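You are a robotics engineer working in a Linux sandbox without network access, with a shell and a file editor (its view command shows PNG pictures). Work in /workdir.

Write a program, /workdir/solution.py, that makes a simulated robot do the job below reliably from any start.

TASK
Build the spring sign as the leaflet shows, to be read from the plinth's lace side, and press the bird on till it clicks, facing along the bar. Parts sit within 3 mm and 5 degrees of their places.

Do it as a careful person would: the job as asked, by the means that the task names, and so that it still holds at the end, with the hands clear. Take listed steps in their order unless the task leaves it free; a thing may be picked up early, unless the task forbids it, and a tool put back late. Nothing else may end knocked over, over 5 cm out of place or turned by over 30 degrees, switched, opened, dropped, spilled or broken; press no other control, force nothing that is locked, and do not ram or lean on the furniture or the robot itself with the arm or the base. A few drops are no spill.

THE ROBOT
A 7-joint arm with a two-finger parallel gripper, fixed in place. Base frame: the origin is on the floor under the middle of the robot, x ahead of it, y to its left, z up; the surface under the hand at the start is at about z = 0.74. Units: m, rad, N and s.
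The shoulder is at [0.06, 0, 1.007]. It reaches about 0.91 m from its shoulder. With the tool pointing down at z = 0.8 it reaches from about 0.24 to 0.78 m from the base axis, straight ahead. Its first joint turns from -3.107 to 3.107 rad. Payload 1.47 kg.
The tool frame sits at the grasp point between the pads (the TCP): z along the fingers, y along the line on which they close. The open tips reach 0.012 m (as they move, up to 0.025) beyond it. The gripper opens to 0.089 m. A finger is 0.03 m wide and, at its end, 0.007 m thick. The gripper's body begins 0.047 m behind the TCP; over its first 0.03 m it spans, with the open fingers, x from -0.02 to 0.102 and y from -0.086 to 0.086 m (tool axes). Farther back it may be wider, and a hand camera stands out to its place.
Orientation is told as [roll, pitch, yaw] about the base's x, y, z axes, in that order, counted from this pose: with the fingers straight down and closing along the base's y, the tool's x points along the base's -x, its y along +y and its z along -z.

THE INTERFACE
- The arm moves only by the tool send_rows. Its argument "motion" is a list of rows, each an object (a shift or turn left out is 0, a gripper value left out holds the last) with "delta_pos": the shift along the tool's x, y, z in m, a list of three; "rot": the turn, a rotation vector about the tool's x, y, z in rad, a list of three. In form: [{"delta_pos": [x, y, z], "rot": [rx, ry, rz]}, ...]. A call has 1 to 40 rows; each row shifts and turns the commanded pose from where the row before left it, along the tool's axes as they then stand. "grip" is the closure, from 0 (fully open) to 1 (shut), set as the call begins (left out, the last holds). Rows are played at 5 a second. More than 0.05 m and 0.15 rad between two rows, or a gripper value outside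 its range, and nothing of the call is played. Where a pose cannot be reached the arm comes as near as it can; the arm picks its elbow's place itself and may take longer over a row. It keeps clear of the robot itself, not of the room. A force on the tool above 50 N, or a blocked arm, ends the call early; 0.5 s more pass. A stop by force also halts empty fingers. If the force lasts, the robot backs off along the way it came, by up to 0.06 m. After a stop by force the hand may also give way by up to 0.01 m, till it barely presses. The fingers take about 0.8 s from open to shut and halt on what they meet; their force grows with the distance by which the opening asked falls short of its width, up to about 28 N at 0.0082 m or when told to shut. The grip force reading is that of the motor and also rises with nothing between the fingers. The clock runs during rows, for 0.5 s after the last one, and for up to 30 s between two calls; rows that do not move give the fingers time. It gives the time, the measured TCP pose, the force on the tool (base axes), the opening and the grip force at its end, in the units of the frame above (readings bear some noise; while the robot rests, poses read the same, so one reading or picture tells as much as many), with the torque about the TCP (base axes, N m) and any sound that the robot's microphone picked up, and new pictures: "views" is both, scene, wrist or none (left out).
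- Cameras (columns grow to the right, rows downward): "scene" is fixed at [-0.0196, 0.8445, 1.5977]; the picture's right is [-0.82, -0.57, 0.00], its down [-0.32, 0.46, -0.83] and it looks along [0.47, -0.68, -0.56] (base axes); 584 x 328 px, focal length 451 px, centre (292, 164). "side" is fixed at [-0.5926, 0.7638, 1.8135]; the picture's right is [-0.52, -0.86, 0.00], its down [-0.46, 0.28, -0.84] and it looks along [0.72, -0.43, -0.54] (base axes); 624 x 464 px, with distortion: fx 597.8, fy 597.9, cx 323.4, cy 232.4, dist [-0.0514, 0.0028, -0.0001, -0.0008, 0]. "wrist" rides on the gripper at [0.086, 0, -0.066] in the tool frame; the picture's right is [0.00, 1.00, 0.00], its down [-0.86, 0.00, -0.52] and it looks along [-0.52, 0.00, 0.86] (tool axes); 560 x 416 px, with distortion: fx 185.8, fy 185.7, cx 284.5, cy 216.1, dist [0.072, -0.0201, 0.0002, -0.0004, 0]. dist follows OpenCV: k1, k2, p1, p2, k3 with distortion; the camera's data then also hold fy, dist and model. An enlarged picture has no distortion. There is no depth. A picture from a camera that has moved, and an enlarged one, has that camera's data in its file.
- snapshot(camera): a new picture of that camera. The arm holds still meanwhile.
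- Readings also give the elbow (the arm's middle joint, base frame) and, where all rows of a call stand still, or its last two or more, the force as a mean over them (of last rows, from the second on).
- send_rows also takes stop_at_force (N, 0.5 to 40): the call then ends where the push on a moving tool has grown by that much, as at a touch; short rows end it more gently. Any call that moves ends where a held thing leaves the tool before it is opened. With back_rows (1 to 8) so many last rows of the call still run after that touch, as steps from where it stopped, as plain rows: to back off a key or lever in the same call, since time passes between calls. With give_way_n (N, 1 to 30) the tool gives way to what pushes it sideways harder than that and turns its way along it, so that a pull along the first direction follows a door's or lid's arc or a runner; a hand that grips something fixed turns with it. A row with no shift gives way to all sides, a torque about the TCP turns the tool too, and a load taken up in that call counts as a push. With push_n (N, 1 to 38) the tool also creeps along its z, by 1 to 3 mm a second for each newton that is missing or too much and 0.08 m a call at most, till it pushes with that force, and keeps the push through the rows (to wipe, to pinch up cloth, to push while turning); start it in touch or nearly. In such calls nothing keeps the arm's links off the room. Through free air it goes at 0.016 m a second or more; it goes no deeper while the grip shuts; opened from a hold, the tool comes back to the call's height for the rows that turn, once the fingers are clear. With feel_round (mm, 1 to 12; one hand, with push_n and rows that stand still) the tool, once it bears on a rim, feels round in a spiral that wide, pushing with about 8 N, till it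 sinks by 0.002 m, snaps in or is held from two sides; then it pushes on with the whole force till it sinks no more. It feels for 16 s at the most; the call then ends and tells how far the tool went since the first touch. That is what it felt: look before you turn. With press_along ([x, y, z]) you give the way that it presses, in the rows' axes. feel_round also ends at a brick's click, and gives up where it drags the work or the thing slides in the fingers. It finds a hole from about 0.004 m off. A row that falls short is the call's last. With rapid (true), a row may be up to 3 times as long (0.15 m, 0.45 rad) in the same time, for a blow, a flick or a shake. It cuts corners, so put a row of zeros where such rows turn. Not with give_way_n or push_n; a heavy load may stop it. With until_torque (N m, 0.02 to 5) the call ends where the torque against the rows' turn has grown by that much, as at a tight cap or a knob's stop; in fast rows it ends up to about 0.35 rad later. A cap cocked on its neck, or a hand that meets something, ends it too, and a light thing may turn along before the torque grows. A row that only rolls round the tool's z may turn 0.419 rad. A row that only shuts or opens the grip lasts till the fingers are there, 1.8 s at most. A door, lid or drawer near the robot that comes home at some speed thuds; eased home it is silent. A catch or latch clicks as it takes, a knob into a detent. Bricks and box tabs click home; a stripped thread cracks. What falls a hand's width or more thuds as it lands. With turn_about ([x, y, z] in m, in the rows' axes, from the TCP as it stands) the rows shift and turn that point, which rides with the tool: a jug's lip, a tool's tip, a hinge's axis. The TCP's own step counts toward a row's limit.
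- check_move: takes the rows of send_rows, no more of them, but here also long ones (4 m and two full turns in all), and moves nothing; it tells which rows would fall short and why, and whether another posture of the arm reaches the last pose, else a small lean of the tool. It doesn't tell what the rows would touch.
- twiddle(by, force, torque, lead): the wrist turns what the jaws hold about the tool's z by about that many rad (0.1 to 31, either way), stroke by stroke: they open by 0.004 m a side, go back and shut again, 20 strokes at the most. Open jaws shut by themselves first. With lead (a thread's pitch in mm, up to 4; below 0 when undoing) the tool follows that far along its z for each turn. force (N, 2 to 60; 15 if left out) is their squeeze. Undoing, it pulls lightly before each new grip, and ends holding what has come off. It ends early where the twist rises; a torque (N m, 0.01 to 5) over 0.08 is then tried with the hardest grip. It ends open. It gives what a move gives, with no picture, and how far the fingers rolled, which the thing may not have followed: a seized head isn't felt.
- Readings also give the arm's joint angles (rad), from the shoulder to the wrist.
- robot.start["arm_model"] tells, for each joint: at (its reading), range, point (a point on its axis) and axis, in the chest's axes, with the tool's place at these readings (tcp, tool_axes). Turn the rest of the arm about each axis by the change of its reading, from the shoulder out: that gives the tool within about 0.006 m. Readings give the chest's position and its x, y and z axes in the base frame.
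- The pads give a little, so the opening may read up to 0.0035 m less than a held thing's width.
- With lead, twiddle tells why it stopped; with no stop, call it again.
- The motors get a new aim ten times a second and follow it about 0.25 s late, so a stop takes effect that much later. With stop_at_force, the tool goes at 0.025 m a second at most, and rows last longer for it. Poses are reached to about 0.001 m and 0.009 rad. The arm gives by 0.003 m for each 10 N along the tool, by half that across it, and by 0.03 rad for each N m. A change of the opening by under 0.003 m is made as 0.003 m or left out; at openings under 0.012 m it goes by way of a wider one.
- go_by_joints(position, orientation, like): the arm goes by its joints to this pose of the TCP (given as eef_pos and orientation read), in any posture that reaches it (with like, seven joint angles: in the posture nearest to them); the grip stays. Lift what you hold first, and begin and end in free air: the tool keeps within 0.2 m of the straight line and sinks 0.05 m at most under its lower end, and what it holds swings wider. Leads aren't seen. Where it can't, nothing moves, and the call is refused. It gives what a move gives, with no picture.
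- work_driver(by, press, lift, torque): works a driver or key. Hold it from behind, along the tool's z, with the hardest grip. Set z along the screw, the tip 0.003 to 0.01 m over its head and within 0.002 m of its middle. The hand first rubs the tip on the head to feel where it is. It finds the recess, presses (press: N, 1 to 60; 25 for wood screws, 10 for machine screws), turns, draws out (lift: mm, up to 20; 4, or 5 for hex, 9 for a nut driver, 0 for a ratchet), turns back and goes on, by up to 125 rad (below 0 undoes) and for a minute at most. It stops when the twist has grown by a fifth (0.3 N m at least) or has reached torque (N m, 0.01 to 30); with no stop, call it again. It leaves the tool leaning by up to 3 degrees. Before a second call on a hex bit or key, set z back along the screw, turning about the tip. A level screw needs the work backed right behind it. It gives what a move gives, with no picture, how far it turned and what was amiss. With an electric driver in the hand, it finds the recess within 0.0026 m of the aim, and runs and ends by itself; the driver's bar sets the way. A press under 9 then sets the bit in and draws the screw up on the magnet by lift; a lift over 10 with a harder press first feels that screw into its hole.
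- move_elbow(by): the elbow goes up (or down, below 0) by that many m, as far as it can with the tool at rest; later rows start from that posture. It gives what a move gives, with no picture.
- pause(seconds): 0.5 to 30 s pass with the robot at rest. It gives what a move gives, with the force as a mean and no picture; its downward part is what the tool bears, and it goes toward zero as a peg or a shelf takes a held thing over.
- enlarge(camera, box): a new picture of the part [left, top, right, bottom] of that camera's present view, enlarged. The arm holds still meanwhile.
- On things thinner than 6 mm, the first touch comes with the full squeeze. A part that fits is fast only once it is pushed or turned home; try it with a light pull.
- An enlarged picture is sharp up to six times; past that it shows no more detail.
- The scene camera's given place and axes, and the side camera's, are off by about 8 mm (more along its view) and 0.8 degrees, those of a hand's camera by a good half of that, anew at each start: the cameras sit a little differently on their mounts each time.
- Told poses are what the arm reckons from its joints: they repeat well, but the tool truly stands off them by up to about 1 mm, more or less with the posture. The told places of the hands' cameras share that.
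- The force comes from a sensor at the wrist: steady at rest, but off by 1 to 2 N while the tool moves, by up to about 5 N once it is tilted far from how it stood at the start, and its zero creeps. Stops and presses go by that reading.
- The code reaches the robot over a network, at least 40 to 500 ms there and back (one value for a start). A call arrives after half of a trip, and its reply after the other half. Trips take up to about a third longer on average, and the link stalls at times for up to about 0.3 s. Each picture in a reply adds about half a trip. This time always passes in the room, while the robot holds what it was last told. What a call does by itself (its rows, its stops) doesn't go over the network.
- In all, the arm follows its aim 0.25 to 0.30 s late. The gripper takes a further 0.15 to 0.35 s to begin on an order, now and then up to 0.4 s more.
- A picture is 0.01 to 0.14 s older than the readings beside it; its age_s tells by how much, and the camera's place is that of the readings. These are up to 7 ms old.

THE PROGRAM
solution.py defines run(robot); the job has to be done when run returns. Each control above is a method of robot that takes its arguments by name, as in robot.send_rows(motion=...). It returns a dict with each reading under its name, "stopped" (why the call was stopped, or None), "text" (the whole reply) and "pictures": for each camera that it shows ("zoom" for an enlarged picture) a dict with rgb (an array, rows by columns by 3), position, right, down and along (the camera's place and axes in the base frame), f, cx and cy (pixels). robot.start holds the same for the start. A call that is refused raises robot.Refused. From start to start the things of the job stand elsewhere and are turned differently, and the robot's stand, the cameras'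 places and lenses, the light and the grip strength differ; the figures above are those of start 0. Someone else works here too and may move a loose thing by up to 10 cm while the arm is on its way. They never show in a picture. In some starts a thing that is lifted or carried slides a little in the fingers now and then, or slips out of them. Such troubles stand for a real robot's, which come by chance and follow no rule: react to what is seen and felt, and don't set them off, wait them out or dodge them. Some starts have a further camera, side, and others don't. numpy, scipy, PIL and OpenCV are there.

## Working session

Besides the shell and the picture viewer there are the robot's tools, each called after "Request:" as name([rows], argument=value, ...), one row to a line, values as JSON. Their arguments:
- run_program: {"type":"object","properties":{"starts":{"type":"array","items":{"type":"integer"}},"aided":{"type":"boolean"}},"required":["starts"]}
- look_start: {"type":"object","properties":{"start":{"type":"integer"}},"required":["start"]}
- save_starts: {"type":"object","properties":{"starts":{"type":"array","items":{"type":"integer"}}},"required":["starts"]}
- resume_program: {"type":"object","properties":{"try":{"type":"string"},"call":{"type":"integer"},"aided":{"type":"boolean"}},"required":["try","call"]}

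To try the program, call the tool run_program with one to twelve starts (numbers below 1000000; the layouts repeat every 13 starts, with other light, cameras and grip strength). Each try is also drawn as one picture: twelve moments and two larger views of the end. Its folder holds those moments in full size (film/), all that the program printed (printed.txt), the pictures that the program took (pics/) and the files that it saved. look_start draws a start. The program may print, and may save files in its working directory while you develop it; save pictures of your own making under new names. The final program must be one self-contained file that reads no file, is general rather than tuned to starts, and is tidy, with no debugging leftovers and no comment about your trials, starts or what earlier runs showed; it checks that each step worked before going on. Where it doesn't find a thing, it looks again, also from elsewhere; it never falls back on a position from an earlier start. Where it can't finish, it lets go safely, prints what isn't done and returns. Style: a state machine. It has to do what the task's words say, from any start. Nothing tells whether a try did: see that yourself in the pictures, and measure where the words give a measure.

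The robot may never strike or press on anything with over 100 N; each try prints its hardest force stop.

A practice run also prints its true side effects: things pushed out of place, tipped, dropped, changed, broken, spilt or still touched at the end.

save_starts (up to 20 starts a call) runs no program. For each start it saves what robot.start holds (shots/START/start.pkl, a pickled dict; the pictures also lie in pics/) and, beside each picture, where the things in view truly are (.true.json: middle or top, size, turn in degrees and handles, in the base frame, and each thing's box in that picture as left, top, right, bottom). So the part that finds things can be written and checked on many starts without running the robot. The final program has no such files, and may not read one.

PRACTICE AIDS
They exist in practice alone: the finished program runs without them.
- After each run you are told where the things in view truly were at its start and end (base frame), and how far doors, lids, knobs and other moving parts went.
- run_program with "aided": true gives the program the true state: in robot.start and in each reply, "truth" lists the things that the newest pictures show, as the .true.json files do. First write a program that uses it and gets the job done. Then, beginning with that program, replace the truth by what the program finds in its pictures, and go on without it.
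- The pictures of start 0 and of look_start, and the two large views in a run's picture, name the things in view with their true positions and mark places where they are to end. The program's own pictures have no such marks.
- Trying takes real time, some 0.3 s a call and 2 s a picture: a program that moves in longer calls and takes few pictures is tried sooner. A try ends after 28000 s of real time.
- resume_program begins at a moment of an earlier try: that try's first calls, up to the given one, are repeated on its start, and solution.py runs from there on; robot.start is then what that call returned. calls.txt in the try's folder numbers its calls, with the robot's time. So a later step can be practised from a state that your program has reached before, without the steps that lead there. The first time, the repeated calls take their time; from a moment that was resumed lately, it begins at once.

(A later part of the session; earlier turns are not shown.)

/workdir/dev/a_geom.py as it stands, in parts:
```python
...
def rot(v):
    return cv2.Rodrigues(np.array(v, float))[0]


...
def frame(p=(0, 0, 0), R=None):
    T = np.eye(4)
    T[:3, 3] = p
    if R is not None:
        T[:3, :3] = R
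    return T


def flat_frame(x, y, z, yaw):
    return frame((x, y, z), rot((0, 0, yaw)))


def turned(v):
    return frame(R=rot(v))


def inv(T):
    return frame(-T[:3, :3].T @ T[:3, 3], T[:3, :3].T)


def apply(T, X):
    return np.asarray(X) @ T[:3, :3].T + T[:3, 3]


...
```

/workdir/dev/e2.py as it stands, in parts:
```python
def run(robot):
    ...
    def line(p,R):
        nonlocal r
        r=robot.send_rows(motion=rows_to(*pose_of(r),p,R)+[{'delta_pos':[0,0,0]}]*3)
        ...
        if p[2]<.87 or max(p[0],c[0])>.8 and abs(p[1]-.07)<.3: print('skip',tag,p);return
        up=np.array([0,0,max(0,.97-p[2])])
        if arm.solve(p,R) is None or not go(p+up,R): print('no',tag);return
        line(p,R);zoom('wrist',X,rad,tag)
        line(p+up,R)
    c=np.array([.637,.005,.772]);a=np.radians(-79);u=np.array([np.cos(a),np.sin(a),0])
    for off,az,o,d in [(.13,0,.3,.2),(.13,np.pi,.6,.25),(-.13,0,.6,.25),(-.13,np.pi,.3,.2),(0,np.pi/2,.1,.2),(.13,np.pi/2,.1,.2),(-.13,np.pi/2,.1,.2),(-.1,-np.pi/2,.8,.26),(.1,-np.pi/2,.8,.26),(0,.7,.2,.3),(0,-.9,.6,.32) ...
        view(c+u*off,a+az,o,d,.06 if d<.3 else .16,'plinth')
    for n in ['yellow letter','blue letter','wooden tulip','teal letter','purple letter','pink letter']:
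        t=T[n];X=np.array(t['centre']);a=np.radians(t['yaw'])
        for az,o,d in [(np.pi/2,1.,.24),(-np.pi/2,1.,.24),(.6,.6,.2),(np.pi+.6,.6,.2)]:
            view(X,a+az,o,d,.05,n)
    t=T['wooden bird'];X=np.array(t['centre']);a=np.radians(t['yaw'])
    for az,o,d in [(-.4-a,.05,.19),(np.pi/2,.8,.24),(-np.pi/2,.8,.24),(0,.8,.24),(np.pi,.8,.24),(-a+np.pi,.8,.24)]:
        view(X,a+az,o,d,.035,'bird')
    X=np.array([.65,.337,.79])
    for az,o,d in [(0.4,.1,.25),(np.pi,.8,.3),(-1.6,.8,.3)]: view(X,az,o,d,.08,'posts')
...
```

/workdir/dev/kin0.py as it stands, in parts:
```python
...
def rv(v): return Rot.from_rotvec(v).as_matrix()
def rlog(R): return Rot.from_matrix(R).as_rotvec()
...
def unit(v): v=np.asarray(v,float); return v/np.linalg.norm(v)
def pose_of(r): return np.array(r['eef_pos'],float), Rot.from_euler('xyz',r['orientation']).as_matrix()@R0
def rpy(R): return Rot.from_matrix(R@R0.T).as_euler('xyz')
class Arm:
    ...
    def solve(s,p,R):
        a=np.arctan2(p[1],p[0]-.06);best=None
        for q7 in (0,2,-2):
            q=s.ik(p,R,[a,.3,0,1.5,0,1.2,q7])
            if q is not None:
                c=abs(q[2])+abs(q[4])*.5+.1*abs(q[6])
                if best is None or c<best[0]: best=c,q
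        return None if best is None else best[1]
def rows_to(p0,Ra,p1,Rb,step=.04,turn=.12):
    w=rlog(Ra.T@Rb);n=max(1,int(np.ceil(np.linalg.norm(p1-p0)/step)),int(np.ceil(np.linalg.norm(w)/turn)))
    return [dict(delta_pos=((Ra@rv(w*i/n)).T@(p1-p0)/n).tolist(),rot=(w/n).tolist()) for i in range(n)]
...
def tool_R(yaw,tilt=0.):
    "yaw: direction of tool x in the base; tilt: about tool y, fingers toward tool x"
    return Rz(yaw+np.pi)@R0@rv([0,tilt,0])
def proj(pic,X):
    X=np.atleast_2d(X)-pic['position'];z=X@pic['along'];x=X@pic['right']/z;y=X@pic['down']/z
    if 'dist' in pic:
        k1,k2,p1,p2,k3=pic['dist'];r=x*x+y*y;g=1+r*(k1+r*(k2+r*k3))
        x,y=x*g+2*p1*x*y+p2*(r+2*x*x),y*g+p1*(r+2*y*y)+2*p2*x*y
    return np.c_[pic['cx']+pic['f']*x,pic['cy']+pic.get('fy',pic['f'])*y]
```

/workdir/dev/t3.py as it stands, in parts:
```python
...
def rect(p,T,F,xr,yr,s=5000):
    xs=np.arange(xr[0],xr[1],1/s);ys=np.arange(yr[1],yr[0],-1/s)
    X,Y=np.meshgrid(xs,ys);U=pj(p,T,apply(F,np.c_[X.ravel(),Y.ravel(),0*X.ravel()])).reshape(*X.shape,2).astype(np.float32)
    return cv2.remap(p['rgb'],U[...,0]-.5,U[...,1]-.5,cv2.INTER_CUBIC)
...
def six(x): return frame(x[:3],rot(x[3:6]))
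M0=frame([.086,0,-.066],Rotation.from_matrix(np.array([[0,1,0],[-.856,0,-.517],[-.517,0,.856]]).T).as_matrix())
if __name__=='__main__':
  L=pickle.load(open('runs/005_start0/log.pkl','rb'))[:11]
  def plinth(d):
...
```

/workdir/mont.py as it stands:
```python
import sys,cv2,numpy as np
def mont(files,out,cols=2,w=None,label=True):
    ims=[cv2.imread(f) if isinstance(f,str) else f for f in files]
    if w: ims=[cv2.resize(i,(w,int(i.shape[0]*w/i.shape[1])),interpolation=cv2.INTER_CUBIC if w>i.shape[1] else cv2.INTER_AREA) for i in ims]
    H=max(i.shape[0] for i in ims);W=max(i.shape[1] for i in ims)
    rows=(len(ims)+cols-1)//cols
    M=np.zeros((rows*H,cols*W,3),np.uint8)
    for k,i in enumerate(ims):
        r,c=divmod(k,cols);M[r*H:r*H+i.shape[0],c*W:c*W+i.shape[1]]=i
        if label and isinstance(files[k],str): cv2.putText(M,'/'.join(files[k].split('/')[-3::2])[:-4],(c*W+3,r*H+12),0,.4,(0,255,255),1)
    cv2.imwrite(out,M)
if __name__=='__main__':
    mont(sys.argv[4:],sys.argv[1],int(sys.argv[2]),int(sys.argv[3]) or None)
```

```bash
cd /workdir; cat > dev/t4.py <<'E'
__name__='x';exec(open('dev/t3.py').read())
L=pickle.load(open('runs/005_start0/log.pkl','rb'));x=pickle.load(open('dev/cal_eef.pkl','rb'));M=M0@six(x[:6])
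TR={'pink letter':(.819,-.216,98),'yellow letter':(.482,.239,58),'teal letter':(.64,-.251,-117),'wooden tulip':(.376,.057,-104),'purple letter':(.603,-.372,-102),'blue letter':(.553,.27,149)}
def grid(im,xr,yr,s):
    im=im[...,::-1].copy();o=im.copy()
    for v in range(int(xr[0]),int(xr[1])+1):
        if v%5==0: c=int((v-xr[0])*s);cv2.line(o,(c,0),(c,9999),(255,255,255),1);cv2.putText(im,str(v),(c+1,10),0,.35,(0,255,255),1);cv2.putText(o,str(v),(c+1,10),0,.35,(0,255,255),1)
    for v in range(int(yr[0]),int(yr[1])+1):
        if v%5==0: c=int((yr[1]-v)*s);cv2.line(o,(0,c),(9999,c),(255,255,255),1);cv2.putText(im,str(v),(1,c-1),0,.35,(0,255,255),1);cv2.putText(o,str(v),(1,c-1),0,.35,(0,255,255),1)
    return cv2.addWeighted(im,.75,o,.25,0)
if len(sys.argv)>1:
  ims=[]
  for i in(27,12,22,19,25,15):
    l=L[i];t=TR[l['tag']];F=flat_frame(t[0],t[1],.74,np.radians(t[2]));Tc=frame(l['p'],l['R'])@M
    sg=np.sign(apply(inv(F),Tc[:3,3])[1]);print(l['tag'],sg)
    ims.append(grid(rect(l['pic'],Tc,F@frame([0,sg*.006,0])@turned([np.pi/2,0,0]),(-.03,.03),(-.005,.095),10000),(-30,30),(-5,95),10))
  mont(ims,'v/a.png',3)
  ims=[]
  for i in (28,29):
    l=L[i];F=frame([.748,-.291,.749],rot([0,0,np.radians(-129)])@rot([np.radians(99),0,0]))@frame([0,0,-.022]);Tc=frame(l['p'],l['R'])@M
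    ims.append(grid(rect(l['pic'],Tc,F@frame([0,.006,0])@turned([np.pi/2,0,0]),(-.035,.035),(-.01,.055),12000),(-35,35),(-10,55),12))
  mont(ims,'v/b.png',2)
E
python3 dev/t4.py 1
```

```text
pink letter 1.0
yellow letter -1.0
teal letter -1.0
wooden tulip -1.0
purple letter -1.0
blue letter 1.0
```

View /workdir/v/a.png

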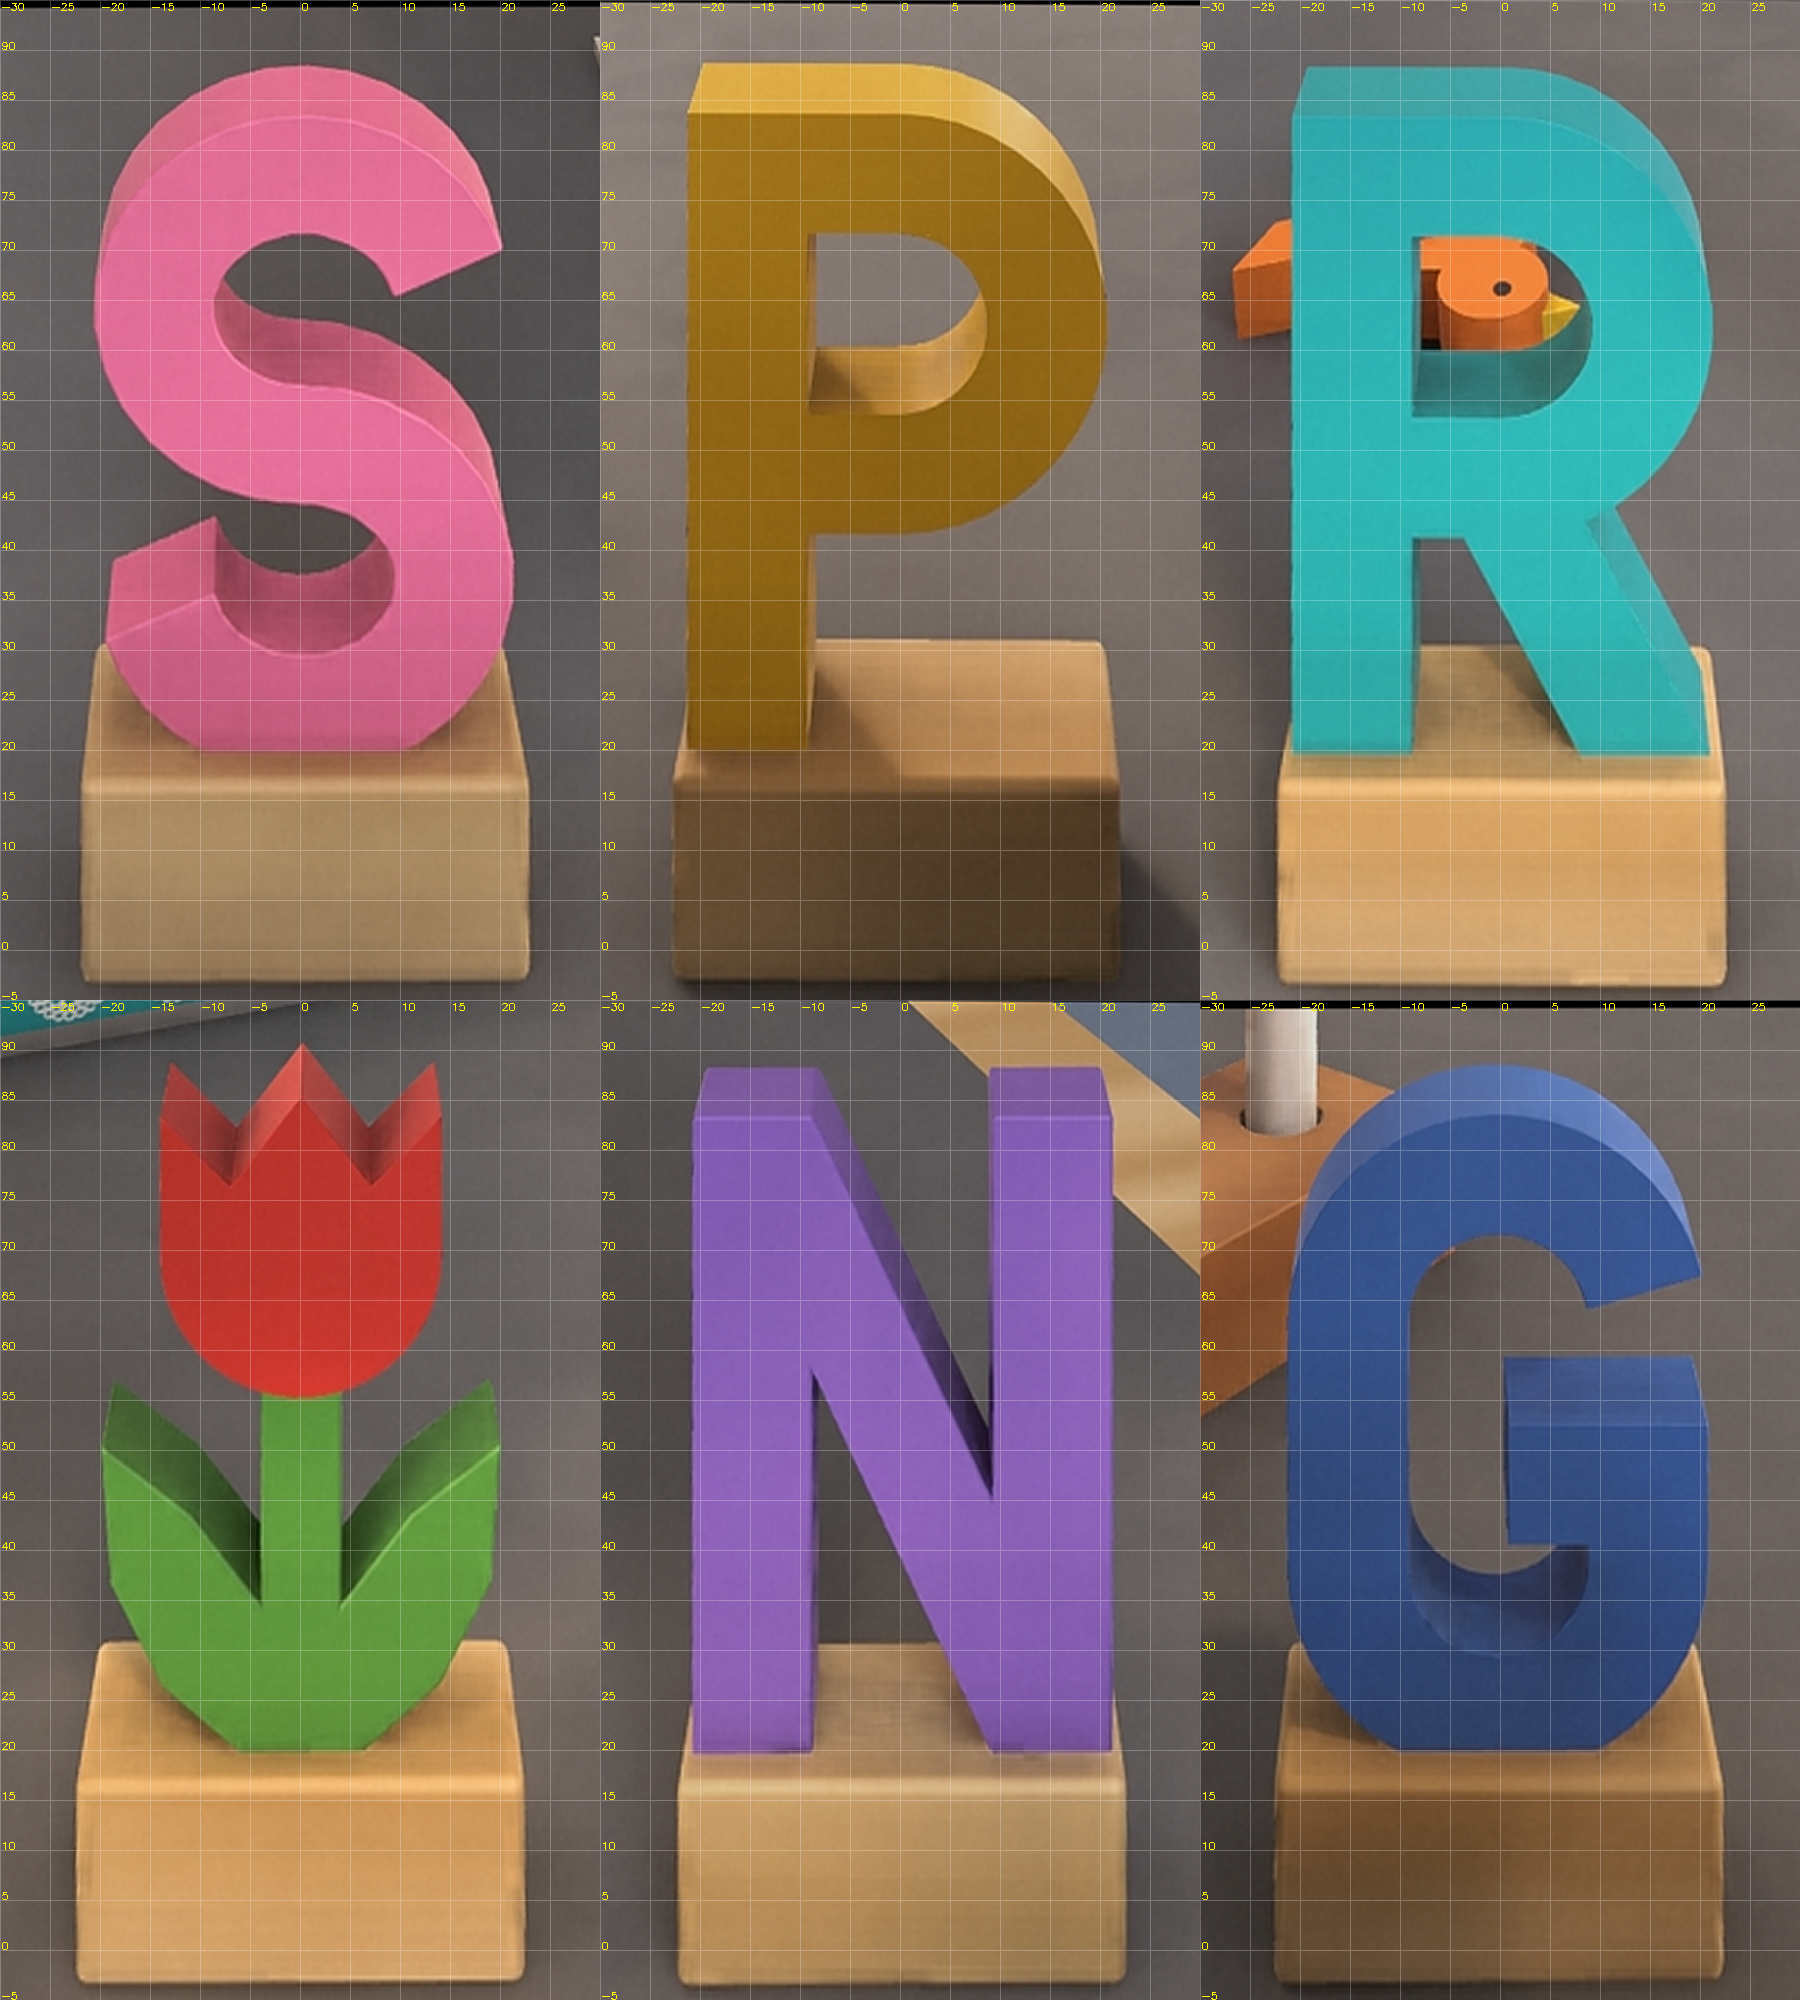

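View /workdir/v/b.png

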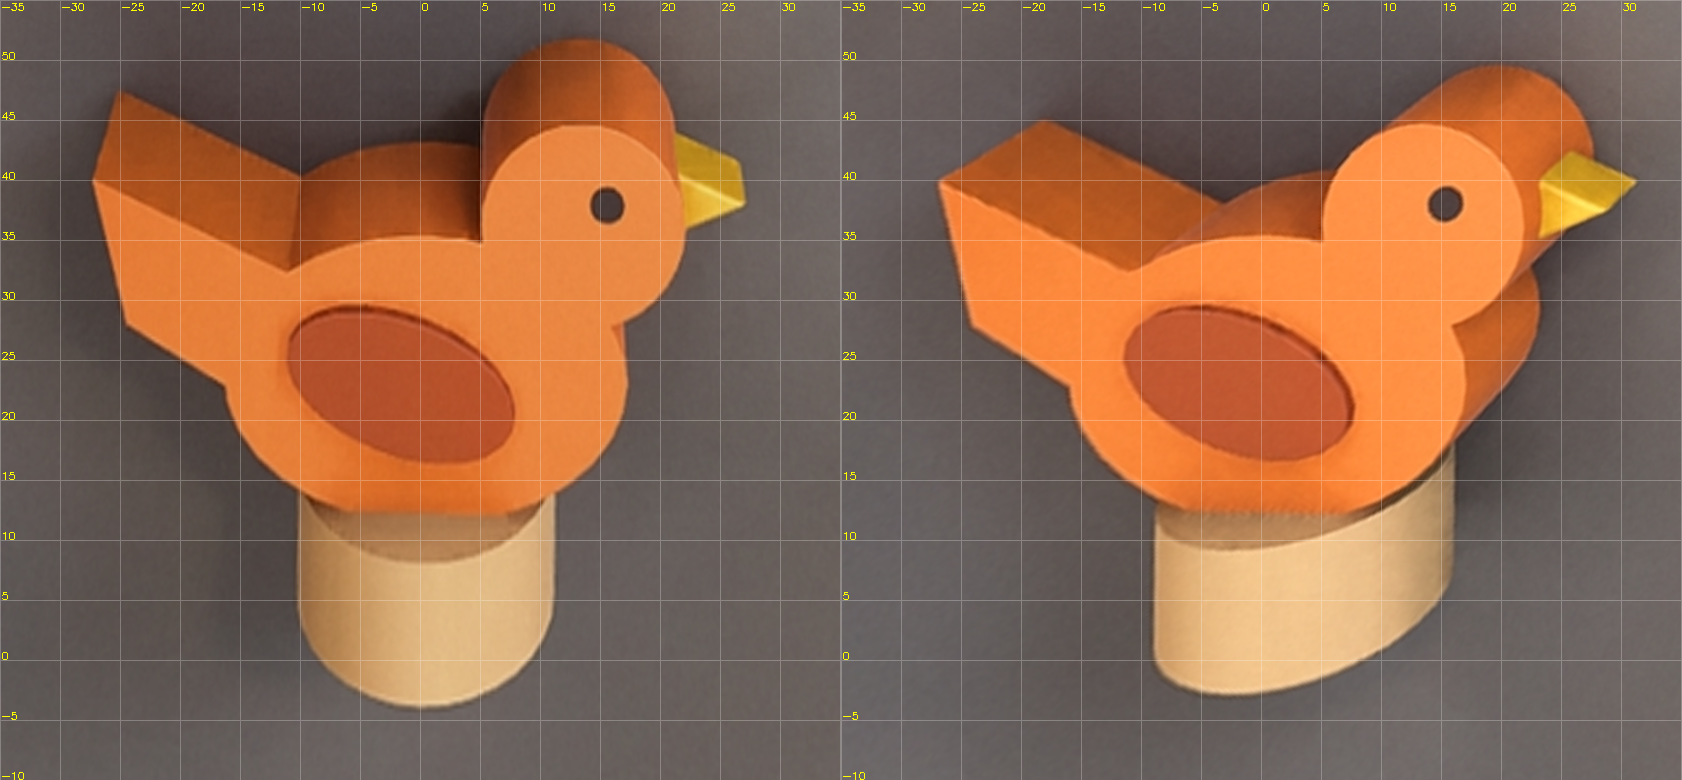

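```bash
cd /workdir; cat > dev/e3.py <<'E'
np.set_printoptions(suppress=True,linewidth=200,precision=2)
def run(robot):
    r=robot.start;arm=Arm(r);log=[]
    def go(p,R):
        nonlocal r
        q=arm.solve(np.array(p),R)
        r=robot.go_by_joints(position=list(map(float,p)),orientation=rpy(R).tolist(),like=q.tolist())
    def err(tag,p,R):
        pp,RR=pose_of(r);print(tag,(pp-p)*1000,rlog(RR@R.T)*1000,r['clock'],r['wrist_force'],r['stopped'])
    Z=[{'delta_pos':[0,0,0]}]
    for p,R in[(np.array([.62,.1,.9]),tool_R(-1.38)),(np.array([.45,-.1,.9]),tool_R(.3,.6))]:
        go(p,R);err('go',p,R)
        r=robot.pause(seconds=1);err('pause',p,R)
        for i in range(3): r=robot.send_rows(motion=Z);err('zero',p,R)
        for i in range(4): r=robot.send_rows(motion=rows_to(*pose_of(r),p,R));err('corr',p,R)
        for d in([.0003,0,0],[.0003,0,0],[.0003,0,0],[-.0003,0,0],[-.0003,0,0],[-.0003,0,0],[0,.0003,0],[0,.0003,0],[0,-.0003,0],[0,-.0003,0]):
            r=robot.send_rows(motion=[{'delta_pos':(R.T@d).tolist()}]);err(str(d),p,R)
        for i in range(4):
            r=robot.send_rows(motion=[{'delta_pos':(R.T@[0,0,-.004]).tolist()}]*2,stop_at_force=3);err('down',p,R)
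        for i in range(2):
            r=robot.send_rows(motion=[{'delta_pos':(R.T@[0,0,.016]).tolist()}]);err('up',p,R)
    # touch the table
    p,R=np.array([.48,0,.80]),tool_R(0)
    go(p+[0,0,.1],R);r=robot.send_rows(motion=rows_to(*pose_of(r),p,R),grip=.8)
    for g,F,st in[(.8,3,.002),(.8,3,.005),(.4,3,.002),(0,2,.001)]:
        r=robot.send_rows(motion=Z,grip=g)
        r=robot.send_rows(motion=rows_to(*pose_of(r),p-[0,0,.03],R))
        r=robot.send_rows(motion=[{'delta_pos':[0,0,st]}]*min(40,int(.025/st)),stop_at_force=F);print(r['text']);print({k:v for k,v in r.items() if k not in('text','truth')})
        r=robot.send_rows(motion=Z*2);err('still',p,R)
        r=robot.send_rows(motion=rows_to(*pose_of(r),p,R));err('back',p,R)
    def zoom(cam,X,rad,tag):
        s=robot.start['pictures'][cam]
        u=proj(s,X)[0];h=max(s['rgb'].shape[0]/12,rad*s['f']/((X-s['position'])@s['along']));w=h*s['rgb'].shape[1]/s['rgb'].shape[0]
        z=robot.enlarge(camera=cam,box=[int(max(0,u[0]-w)),int(max(0,u[1]-h)),int(u[0]+w),int(u[1]+h)])
        log.append(dict(tag=tag,p=pose_of(r)[0],R=pose_of(r)[1],pic=z['pictures']['zoom'],w=r['grip_width']))
    s=robot.start['pictures']['scene'];p=np.array([.3,.36,1.2]);d=unit(p-s['position']);az=np.arctan2(d[1],d[0]);el=-np.arcsin(d[2])
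    r=robot.send_rows(motion=rows_to(*pose_of(r),np.array([.45,0,1.05]),R))
    for R,gs in[(tool_R(az,-el),(0,.4,.7,.87)),(tool_R(az,-el)@rv([0,0,np.pi/2]),(.7,))]:
        go(p,R)
        for g in gs:
            r=robot.send_rows(motion=Z*2,grip=g);zoom('scene',p-R[:,2]*.03,.07,'hand')
        zoom('scene',p-R[:,2]*.12,.17,'hand')
    pickle.dump(log,open('log.pkl','wb'))
E
cat dev/kin0.py dev/e3.py > solution.py; python3 mont.py v/a.png 5 380 $(for i in $(seq 0 19); do echo shots/$i/pics/000_wrist.png; done)
```

```text
(no output)
```

Request:
run_program(starts=[0])

```text
start 0: the program ran to its end; ended at 103 s after 87 calls; force stops 0; side effects: none; picture: runs/006_start0/film.png
truly, at the start (base frame, m): pink letter middle [0.819, -0.216, 0.782], turned 98.0 degrees; yellow letter middle [0.482, 0.239, 0.782], turned 58.0 degrees; teal letter middle [0.64, -0.251, 0.782], turned -117.0 degrees; wooden tulip middle [0.376, 0.057, 0.783], turned -104.0 degrees; purple letter middle [0.603, -0.372, 0.782], turned -102.0 degrees; blue letter middle [0.553, 0.27, 0.782], turned 149.0 degrees; sign post middle [0.647, 0.361, 0.806], turned -83.0 degrees; sign post middle [0.653, 0.312, 0.806], turned -83.0 degrees; hello bar middle [0.707, 0.036, 0.762], turned -83.0 degrees; wooden bird middle [0.748, -0.291, 0.749], turned -129.0 degrees; sign plinth middle [0.637, 0.005, 0.756], turned -79.0 degrees
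truly, at the end (base frame, m): pink letter middle [0.819, -0.216, 0.782], turned 98.0 degrees; yellow letter middle [0.482, 0.239, 0.782], turned 58.0 degrees; teal letter middle [0.64, -0.251, 0.782], turned -117.0 degrees; wooden tulip middle [0.376, 0.057, 0.783], turned -104.0 degrees; purple letter middle [0.603, -0.372, 0.782], turned -102.0 degrees; blue letter middle [0.553, 0.27, 0.782], turned 149.0 degrees; sign post middle [0.647, 0.361, 0.806], turned -83.0 degrees; sign post middle [0.653, 0.312, 0.806], turned -83.0 degrees; hello bar middle [0.707, 0.036, 0.762], turned -83.0 degrees; wooden bird middle [0.748, -0.291, 0.749], turned -129.0 degrees
 got
{'stopped': "stopped in row 6: the force on the tool changed by as much as was asked; the commanded pose now lies on the row's line, as far along as the tool got", 'clock': 71.6, 'eef_pos': [0.48, -0.0002, 0.7622], 'orientation': [0.0, 0.0, -3.142], 'wrist_force': [0.4, 0.0, -0.4], 'wrist_torque': [0.01, 0.06, 0.0], 'grip_width': 0.0532, 'gripper_force': 0.1, 'joint angles': [-0.058, 0.237, 0.054, 2.433, -0.026, 0.471, 0.019], 'elbow': [0.1799, -0.0041, 1.2791], "joints allow a turn about the tool's z of": [3.84, -3.84], 'chest position': [-0.0001, -0.0, 1.007], 'chest axes': [[1.0, 0.0, 0.0], [0.0, 1.0, 0.0], [0.0, 0.0, 1.0]], 'stopped in row 6': "the force on the tool changed by as much as was asked; the commanded pose now lies on the row's line, as far along as the tool got", 'pictures': {}}
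still [  0.   -0.2 -37.8] [ 2.   -0.   -0.41] 72.7 [0.5, 0.0, -0.5] None
back [-0.1  0.5 -0.2] [ 2.   -0.   -0.59] 73.6 [-0.3, -0.7, -0.6] None
clock: 80.8
eef_pos: [0.4806, -0.0001, 0.7525]
orientation: [0.005, -0.003, 3.142]
wrist_force: [0.1, -0.5, -0.4]
wrist_torque: [0.08, 0.02, 0.0]
grip_width: 0.0887
gripper_force: 0.1
joint angles: [-0.051, 0.269, 0.047, 2.429, -0.04, 0.447, 0.031]
elbow: [0.1879, -0.0039, 1.276]
joints allow a turn about the tool's z of: [3.84, -3.84]
chest position: [-0.0001, -0.0, 1.007]
chest axes: [[1.0, 0.0, 0.0], [0.0, 1.0, 0.0], [0.0, 0.0, 1.0]]
stopped in row 20: the force on the tool changed by as much as was asked; the commanded pose now lies on the row's line, as far along as the tool got
{'stopped': "stopped in row 20: the force on the tool changed by as much as was asked; the commanded pose now lies on the row's line, as far along as the tool got", 'clock': 80.8, 'eef_pos': [0.4806, -0.0001, 0.7525], 'orientation': [0.005, -0.003, 3.142], 'wrist_force': [0.1, -0.5, -0.4], 'wrist_torque': [0.08, 0.02, 0.0], 'grip_width': 0.0887, 'gripper_force': 0.1, 'joint angles': [-0.051, 0.269, 0.047, 2.429, -0.04, 0.447, 0.031], 'elbow': [0.1879, -0.0039, 1.276], "joints allow a turn about the tool's z of": [3.84, -3.84], 'chest position': [-0.0001, -0.0, 1.007], 'chest axes': [[1.0, 0.0, 0.0], [0.0, 1.0, 0.0], [0.0, 0.0, 1.0]], 'stopped in row 20': "the force on the tool changed by as much as was asked; the commanded pose now lies on the row's line, as far along as the tool got", 'pictures': {}}
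still [  0.6  -0.1 -47.5] [-6.   4.  -0.4] 81.8 [0.1, -0.3, -0.5] None
back [-1.3 -0.4  0. ] [ 0.   -4.    0.59] 83.0 [-0.4, 0.0, -1.1] None
```

```bash
cd /workdir; D=$(ls -d runs/* | tail -1); grep -v -e '^chest' -e '^elbow' -e '^joint' $D/printed.txt | cut -c1-600
```

```text
go [0.1 0.1 0.3] [0.   0.   1.41] 2.2 [0.0, -0.5, -0.9] None
pause [ 0.2 -0.1  0.3] [ 1.36 -1.78 -2.59] 3.9 [0.1, -0.5, -0.9] None
zero [ 0.2 -0.1  0.3] [ 1.36 -1.78 -2.59] 4.8 [0.0, -0.5, -0.8] None
zero [ 0.2 -0.1  0.3] [ 1.36 -1.78 -2.59] 5.7 [0.0, -0.5, -0.8] None
zero [ 0.2 -0.1  0.3] [ 1.36 -1.78 -2.59] 6.6 [0.0, -0.5, -0.8] None
corr [ 0.2 -0.1  0.3] [ 1.36 -1.78 -2.59] 7.5 [0.0, -0.4, -0.9] None
corr [-0.5 -0.3 -0.9] [-3.31  6.48  6.4 ] 8.4 [0.0, -0.2, -0.4] None
corr [0.3 0.  0.3] [ 2.34 -1.59 -2.59] 9.4 [0.0, -0.4, -0.7] None
corr [0.3 0.  0.2] [ 2.34 -1.59 -2.59] 10.3 [-0.1, -0.5, -0.7] None
[0.0003, 0, 0] [0.3 0.1 0.3] [ 2.34 -1.59 -2.59] 11.2 [-0.1, -0.5, -0.7] None
[0.0003, 0, 0] [0.3 0.  0.3] [ 2.34 -1.59 -2.59] 12.1 [-0.1, -0.5, -0.6] None
[0.0003, 0, 0] [0.3 0.1 0.3] [ 2.34 -1.59 -2.59] 13.0 [-0.1, -0.5, -0.6] None
[-0.0003, 0, 0] [0.3 0.1 0.3] [ 2.34 -1.59 -2.59] 13.9 [-0.1, -0.5, -0.8] None
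[-0.0003, 0, 0] [0.3 0.  0.3] [ 2.34 -1.59 -2.59] 14.8 [-0.1, -0.5, -0.6] None
[-0.0003, 0, 0] [0.3 0.1 0.3] [ 2.34 -1.59 -2.59] 15.7 [-0.1, -0.4, -0.6] None
[0, 0.0003, 0] [-0.2  1.2  0.3] [ 2.34 -1.59 -2.59] 16.6 [-0.2, -0.3, -0.6] None
[0, 0.0003, 0] [-0.2  1.1  0.3] [ 2.34 -1.59 -2.59] 17.5 [-0.2, -0.2, -0.6] None
[0, -0.0003, 0] [-0.2  1.1  0.3] [ 2.34 -1.59 -2.59] 18.4 [-0.2, -0.2, -0.6] None
[0, -0.0003, 0] [-0.2  1.1  0.3] [ 2.34 -1.59 -2.59] 19.3 [-0.1, -0.3, -0.6] None
down [-0.6  0.9 -7.9] [ 1.96  0.38 -2.59] 20.4 [0.4, -0.5, -0.2] None
down [ -0.2   0.1 -16.4] [ 1.96  0.38 -2.59] 21.5 [0.2, -0.2, -0.3] None
down [  0.2   0.5 -23.9] [ 2.34 -1.59 -2.59] 22.6 [0.3, -0.2, -0.2] None
down [  0.1   0.3 -32.1] [ 1.96  0.38 -2.59] 23.7 [0.6, -0.5, -0.3] None
up [ -0.8   0.1 -16.7] [ 1.96  0.38 -2.59] 24.6 [0.2, -0.6, -0.4] None
up [-0.8  0.2 -0.3] [ 1.96  0.38 -2.59] 25.5 [0.1, -0.6, -0.6] None
go [-0.8 -0.1 -0.2] [ 2.16 -1.43 -2.28] 29.7 [-0.1, -0.2, -0.5] None
pause [-0.5  0.   0. ] [ 2.16 -1.43 -2.28] 31.4 [-0.1, -0.2, -0.6] None
zero [-0.5  0.   0. ] [ 2.16 -1.43 -2.28] 32.3 [-0.1, -0.2, -0.6] None
zero [-0.5  0.   0. ] [ 2.16 -1.43 -2.28] 33.2 [0.0, -0.2, -0.6] None
zero [-0.5  0.   0. ] [ 2.16 -1.43 -2.28] 34.1 [0.0, -0.2, -0.6] None
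corr [ 1.1 -0.1 -0.1] [ 2.16 -1.43 -2.28] 35.0 [0.1, -0.6, -0.6] None
corr [-0.4  0.2  0.1] [-2.58  5.48  7.03] 35.9 [0.6, -0.1, -0.6] None
corr [-0.5  0.3  0. ] [ 2.16 -1.43 -3.28] 36.8 [0.1, -0.2, -0.6] None
corr [ 0.1 -0.5  0.1] [ 2.16 -1.43 -2.28] 37.7 [0.1, -0.5, -0.5] None
[0.0003, 0, 0] [ 0.1 -0.4  0.1] [ 2.16 -1.43 -2.28] 38.6 [0.1, -0.5, -0.4] None
[0.0003, 0, 0] [0.9 0.  0. ] [ 2.16 -1.43 -2.28] 39.5 [-0.1, -0.3, -0.7] None
[0.0003, 0, 0] [0.8 0.  0. ] [ 2.16 -1.43 -2.28] 40.4 [-0.1, -0.3, -0.7] None
[-0.0003, 0, 0] [ 0.8 -0.1  0. ] [ 2.16 -1.43 -2.28] 41.3 [-0.2, -0.3, -0.7] None
[-0.0003, 0, 0] [0.8 0.  0. ] [ 2.16 -1.43 -2.28] 42.2 [-0.2, -0.3, -0.7] None
[-0.0003, 0, 0] [ 0.  -0.7  0. ] [ 2.16 -1.43 -3.28] 43.1 [-0.3, -0.4, -0.5] None
[0, 0.0003, 0] [ 0.1 -0.6  0.1] [ 2.16 -1.43 -2.28] 44.0 [-0.4, -0.4, -0.5] None
[0, 0.0003, 0] [0.2 0.9 0. ] [ 2.16 -1.43 -2.28] 44.9 [0.4, -0.5, -0.5] None
[0, -0.0003, 0] [0.2 0.8 0.1] [ 2.16 -1.43 -2.28] 45.8 [0.3, -0.5, -0.5] None
[0, -0.0003, 0] [ 0.1 -0.9  0. ] [ 2.16 -1.43 -2.28] 46.7 [0.8, -0.3, -0.6] None
down [ 0.  -0.6 -8.2] [ 2.16 -1.43 -2.28] 47.8 [0.2, -0.4, -0.2] None
down [  0.1  -0.6 -15.9] [ 2.16 -1.43 -3.28] 48.9 [0.4, 0.1, -0.4] None
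down [ -0.1  -0.2 -23.8] [ 2.16 -1.43 -2.28] 50.0 [-0.1, 0.0, -0.4] None
down [ -0.3  -0.5 -31.8] [ 2.16 -1.43 -3.28] 51.1 [-0.1, -0.1, -0.7] None
up [ -0.1   0.1 -16.7] [-3.84  4.05 -3.1 ] 52.0 [0.6, 0.4, -1.0] None
up [-0.4 -0.6 -0.7] [-5.42  3.56 -4.22] 53.0 [0.3, 0.0, -0.2] None
clock: 60.3
eef_pos: [0.4799, -0.0005, 0.7651]
orientation: [0.0, -0.002, -3.14]
wrist_force: [-0.2, -0.3, 0.0]
wrist_torque: [0.04, 0.0, 0.0]
grip_width: 0.0173
gripper_force: 0.3
stopped in row 5: the force on the tool changed by as much as was asked; the commanded pose now lies on the row's line, as far along as the tool got
{'stopped': "stopped in row 5: the force on the tool changed by as much as was asked; the commanded pose now lies on the row's line, as far along as the tool got", 'clock': 60.3, 'eef_pos': [0.4799, -0.0005, 0.7651], 'orientation': [0.0, -0.002, -3.14], 'wrist_force': [-0.2, -0.3, 0.0], 'wrist_torque': [0.04, 0.0, 0.0], 'grip_width': 0.0173, 'gripper_force': 0.3, 'joint angles': [-0.059, 0.23, 0.056, 2.433, -0.026, 0.482, 0.016], 'elbow': [0.1781, -0.004, 1.2798], "joints allow a turn about the tool's z of": [3.84, -3.84], 'chest position': [-0.0001, -0.0, 1.007], 'chest axes': [[1.0, 0.0, 0.0
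still [  0.   -0.5 -34.9] [-0.    2.    1.59] 61.4 [0.0, -0.4, -0.2] None
back [-0.6  0.1 -0.4] [ 2.01  1.99 -6.59] 62.3 [0.8, 0.1, -0.9] None
clock: 65.4
eef_pos: [0.4799, -0.0, 0.7653]
orientation: [0.0, -0.002, -3.14]
wrist_force: [0.4, -0.1, -0.6]
wrist_torque: [0.02, 0.06, 0.0]
grip_width: 0.0173
gripper_force: 0.1
stopped in row 3: the force on the tool changed by as much as was asked; the commanded pose now lies on the row's line, as far along as the tool got
{'stopped': "stopped in row 3: the force on the tool changed by as much as was asked; the commanded pose now lies on the row's line, as far along as the tool got", 'clock': 65.4, 'eef_pos': [0.4799, -0.0, 0.7653], 'orientation': [0.0, -0.002, -3.14], 'wrist_force': [0.4, -0.1, -0.6], 'wrist_torque': [0.02, 0.06, 0.0], 'grip_width': 0.0173, 'gripper_force': 0.1, 'joint angles': [-0.058, 0.229, 0.054, 2.433, -0.026, 0.482, 0.017], 'elbow': [0.178, -0.0039, 1.2799], "joints allow a turn about the tool's z of": [3.84, -3.84], 'chest position': [-0.0001, -0.0, 1.007], 'chest axes': [[1.0, 0.0, 0.0]
still [ -0.2  -0.  -34.7] [-0.    2.    1.59] 66.5 [0.5, -0.1, -0.7] None
back [-0.4 -0.  -0.2] [2.   0.   1.59] 67.4 [-0.2, -0.1, -0.4] None
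clock: 71.6
eef_pos: [0.48, -0.0002, 0.7622]
orientation: [0.0, 0.0, -3.142]
wrist_force: [0.4, 0.0, -0.4]
wrist_torque: [0.01, 0.06, 0.0]
grip_width: 0.0532
gripper_force: 0.1
stopped in row 6: the force on the tool changed by as much as was asked; the commanded pose now lies on the row's line, as far along as the tool got
{'stopped': "stopped in row 6: the force on the tool changed by as much as was asked; the commanded pose now lies on the row's line, as far along as the tool got", 'clock': 71.6, 'eef_pos': [0.48, -0.0002, 0.7622], 'orientation': [0.0, 0.0, -3.142], 'wrist_force': [0.4, 0.0, -0.4], 'wrist_torque': [0.01, 0.06, 0.0], 'grip_width': 0.0532, 'gripper_force': 0.1, 'joint angles': [-0.058, 0.237, 0.054, 2.433, -0.026, 0.471, 0.019], 'elbow': [0.1799, -0.0041, 1.2791], "joints allow a turn about the tool's z of": [3.84, -3.84], 'chest position': [-0.0001, -0.0, 1.007], 'chest axes': [[1.0, 0.0, 0.0],
still [  0.   -0.2 -37.8] [ 2.   -0.   -0.41] 72.7 [0.5, 0.0, -0.5] None
back [-0.1  0.5 -0.2] [ 2.   -0.   -0.59] 73.6 [-0.3, -0.7, -0.6] None
clock: 80.8
eef_pos: [0.4806, -0.0001, 0.7525]
orientation: [0.005, -0.003, 3.142]
wrist_force: [0.1, -0.5, -0.4]
wrist_torque: [0.08, 0.02, 0.0]
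grip_width: 0.0887
gripper_force: 0.1
stopped in row 20: the force on the tool changed by as much as was asked; the commanded pose now lies on the row's line, as far along as the tool got
{'stopped': "stopped in row 20: the force on the tool changed by as much as was asked; the commanded pose now lies on the row's line, as far along as the tool got", 'clock': 80.8, 'eef_pos': [0.4806, -0.0001, 0.7525], 'orientation': [0.005, -0.003, 3.142], 'wrist_force': [0.1, -0.5, -0.4], 'wrist_torque': [0.08, 0.02, 0.0], 'grip_width': 0.0887, 'gripper_force': 0.1, 'joint angles': [-0.051, 0.269, 0.047, 2.429, -0.04, 0.447, 0.031], 'elbow': [0.1879, -0.0039, 1.276], "joints allow a turn about the tool's z of": [3.84, -3.84], 'chest position': [-0.0001, -0.0, 1.007], 'chest axes': [[1.0, 0.0,
still [  0.6  -0.1 -47.5] [-6.   4.  -0.4] 81.8 [0.1, -0.3, -0.5] None
back [-1.3 -0.4  0. ] [ 0.   -4.    0.59] 83.0 [-0.4, 0.0, -1.1] None
```

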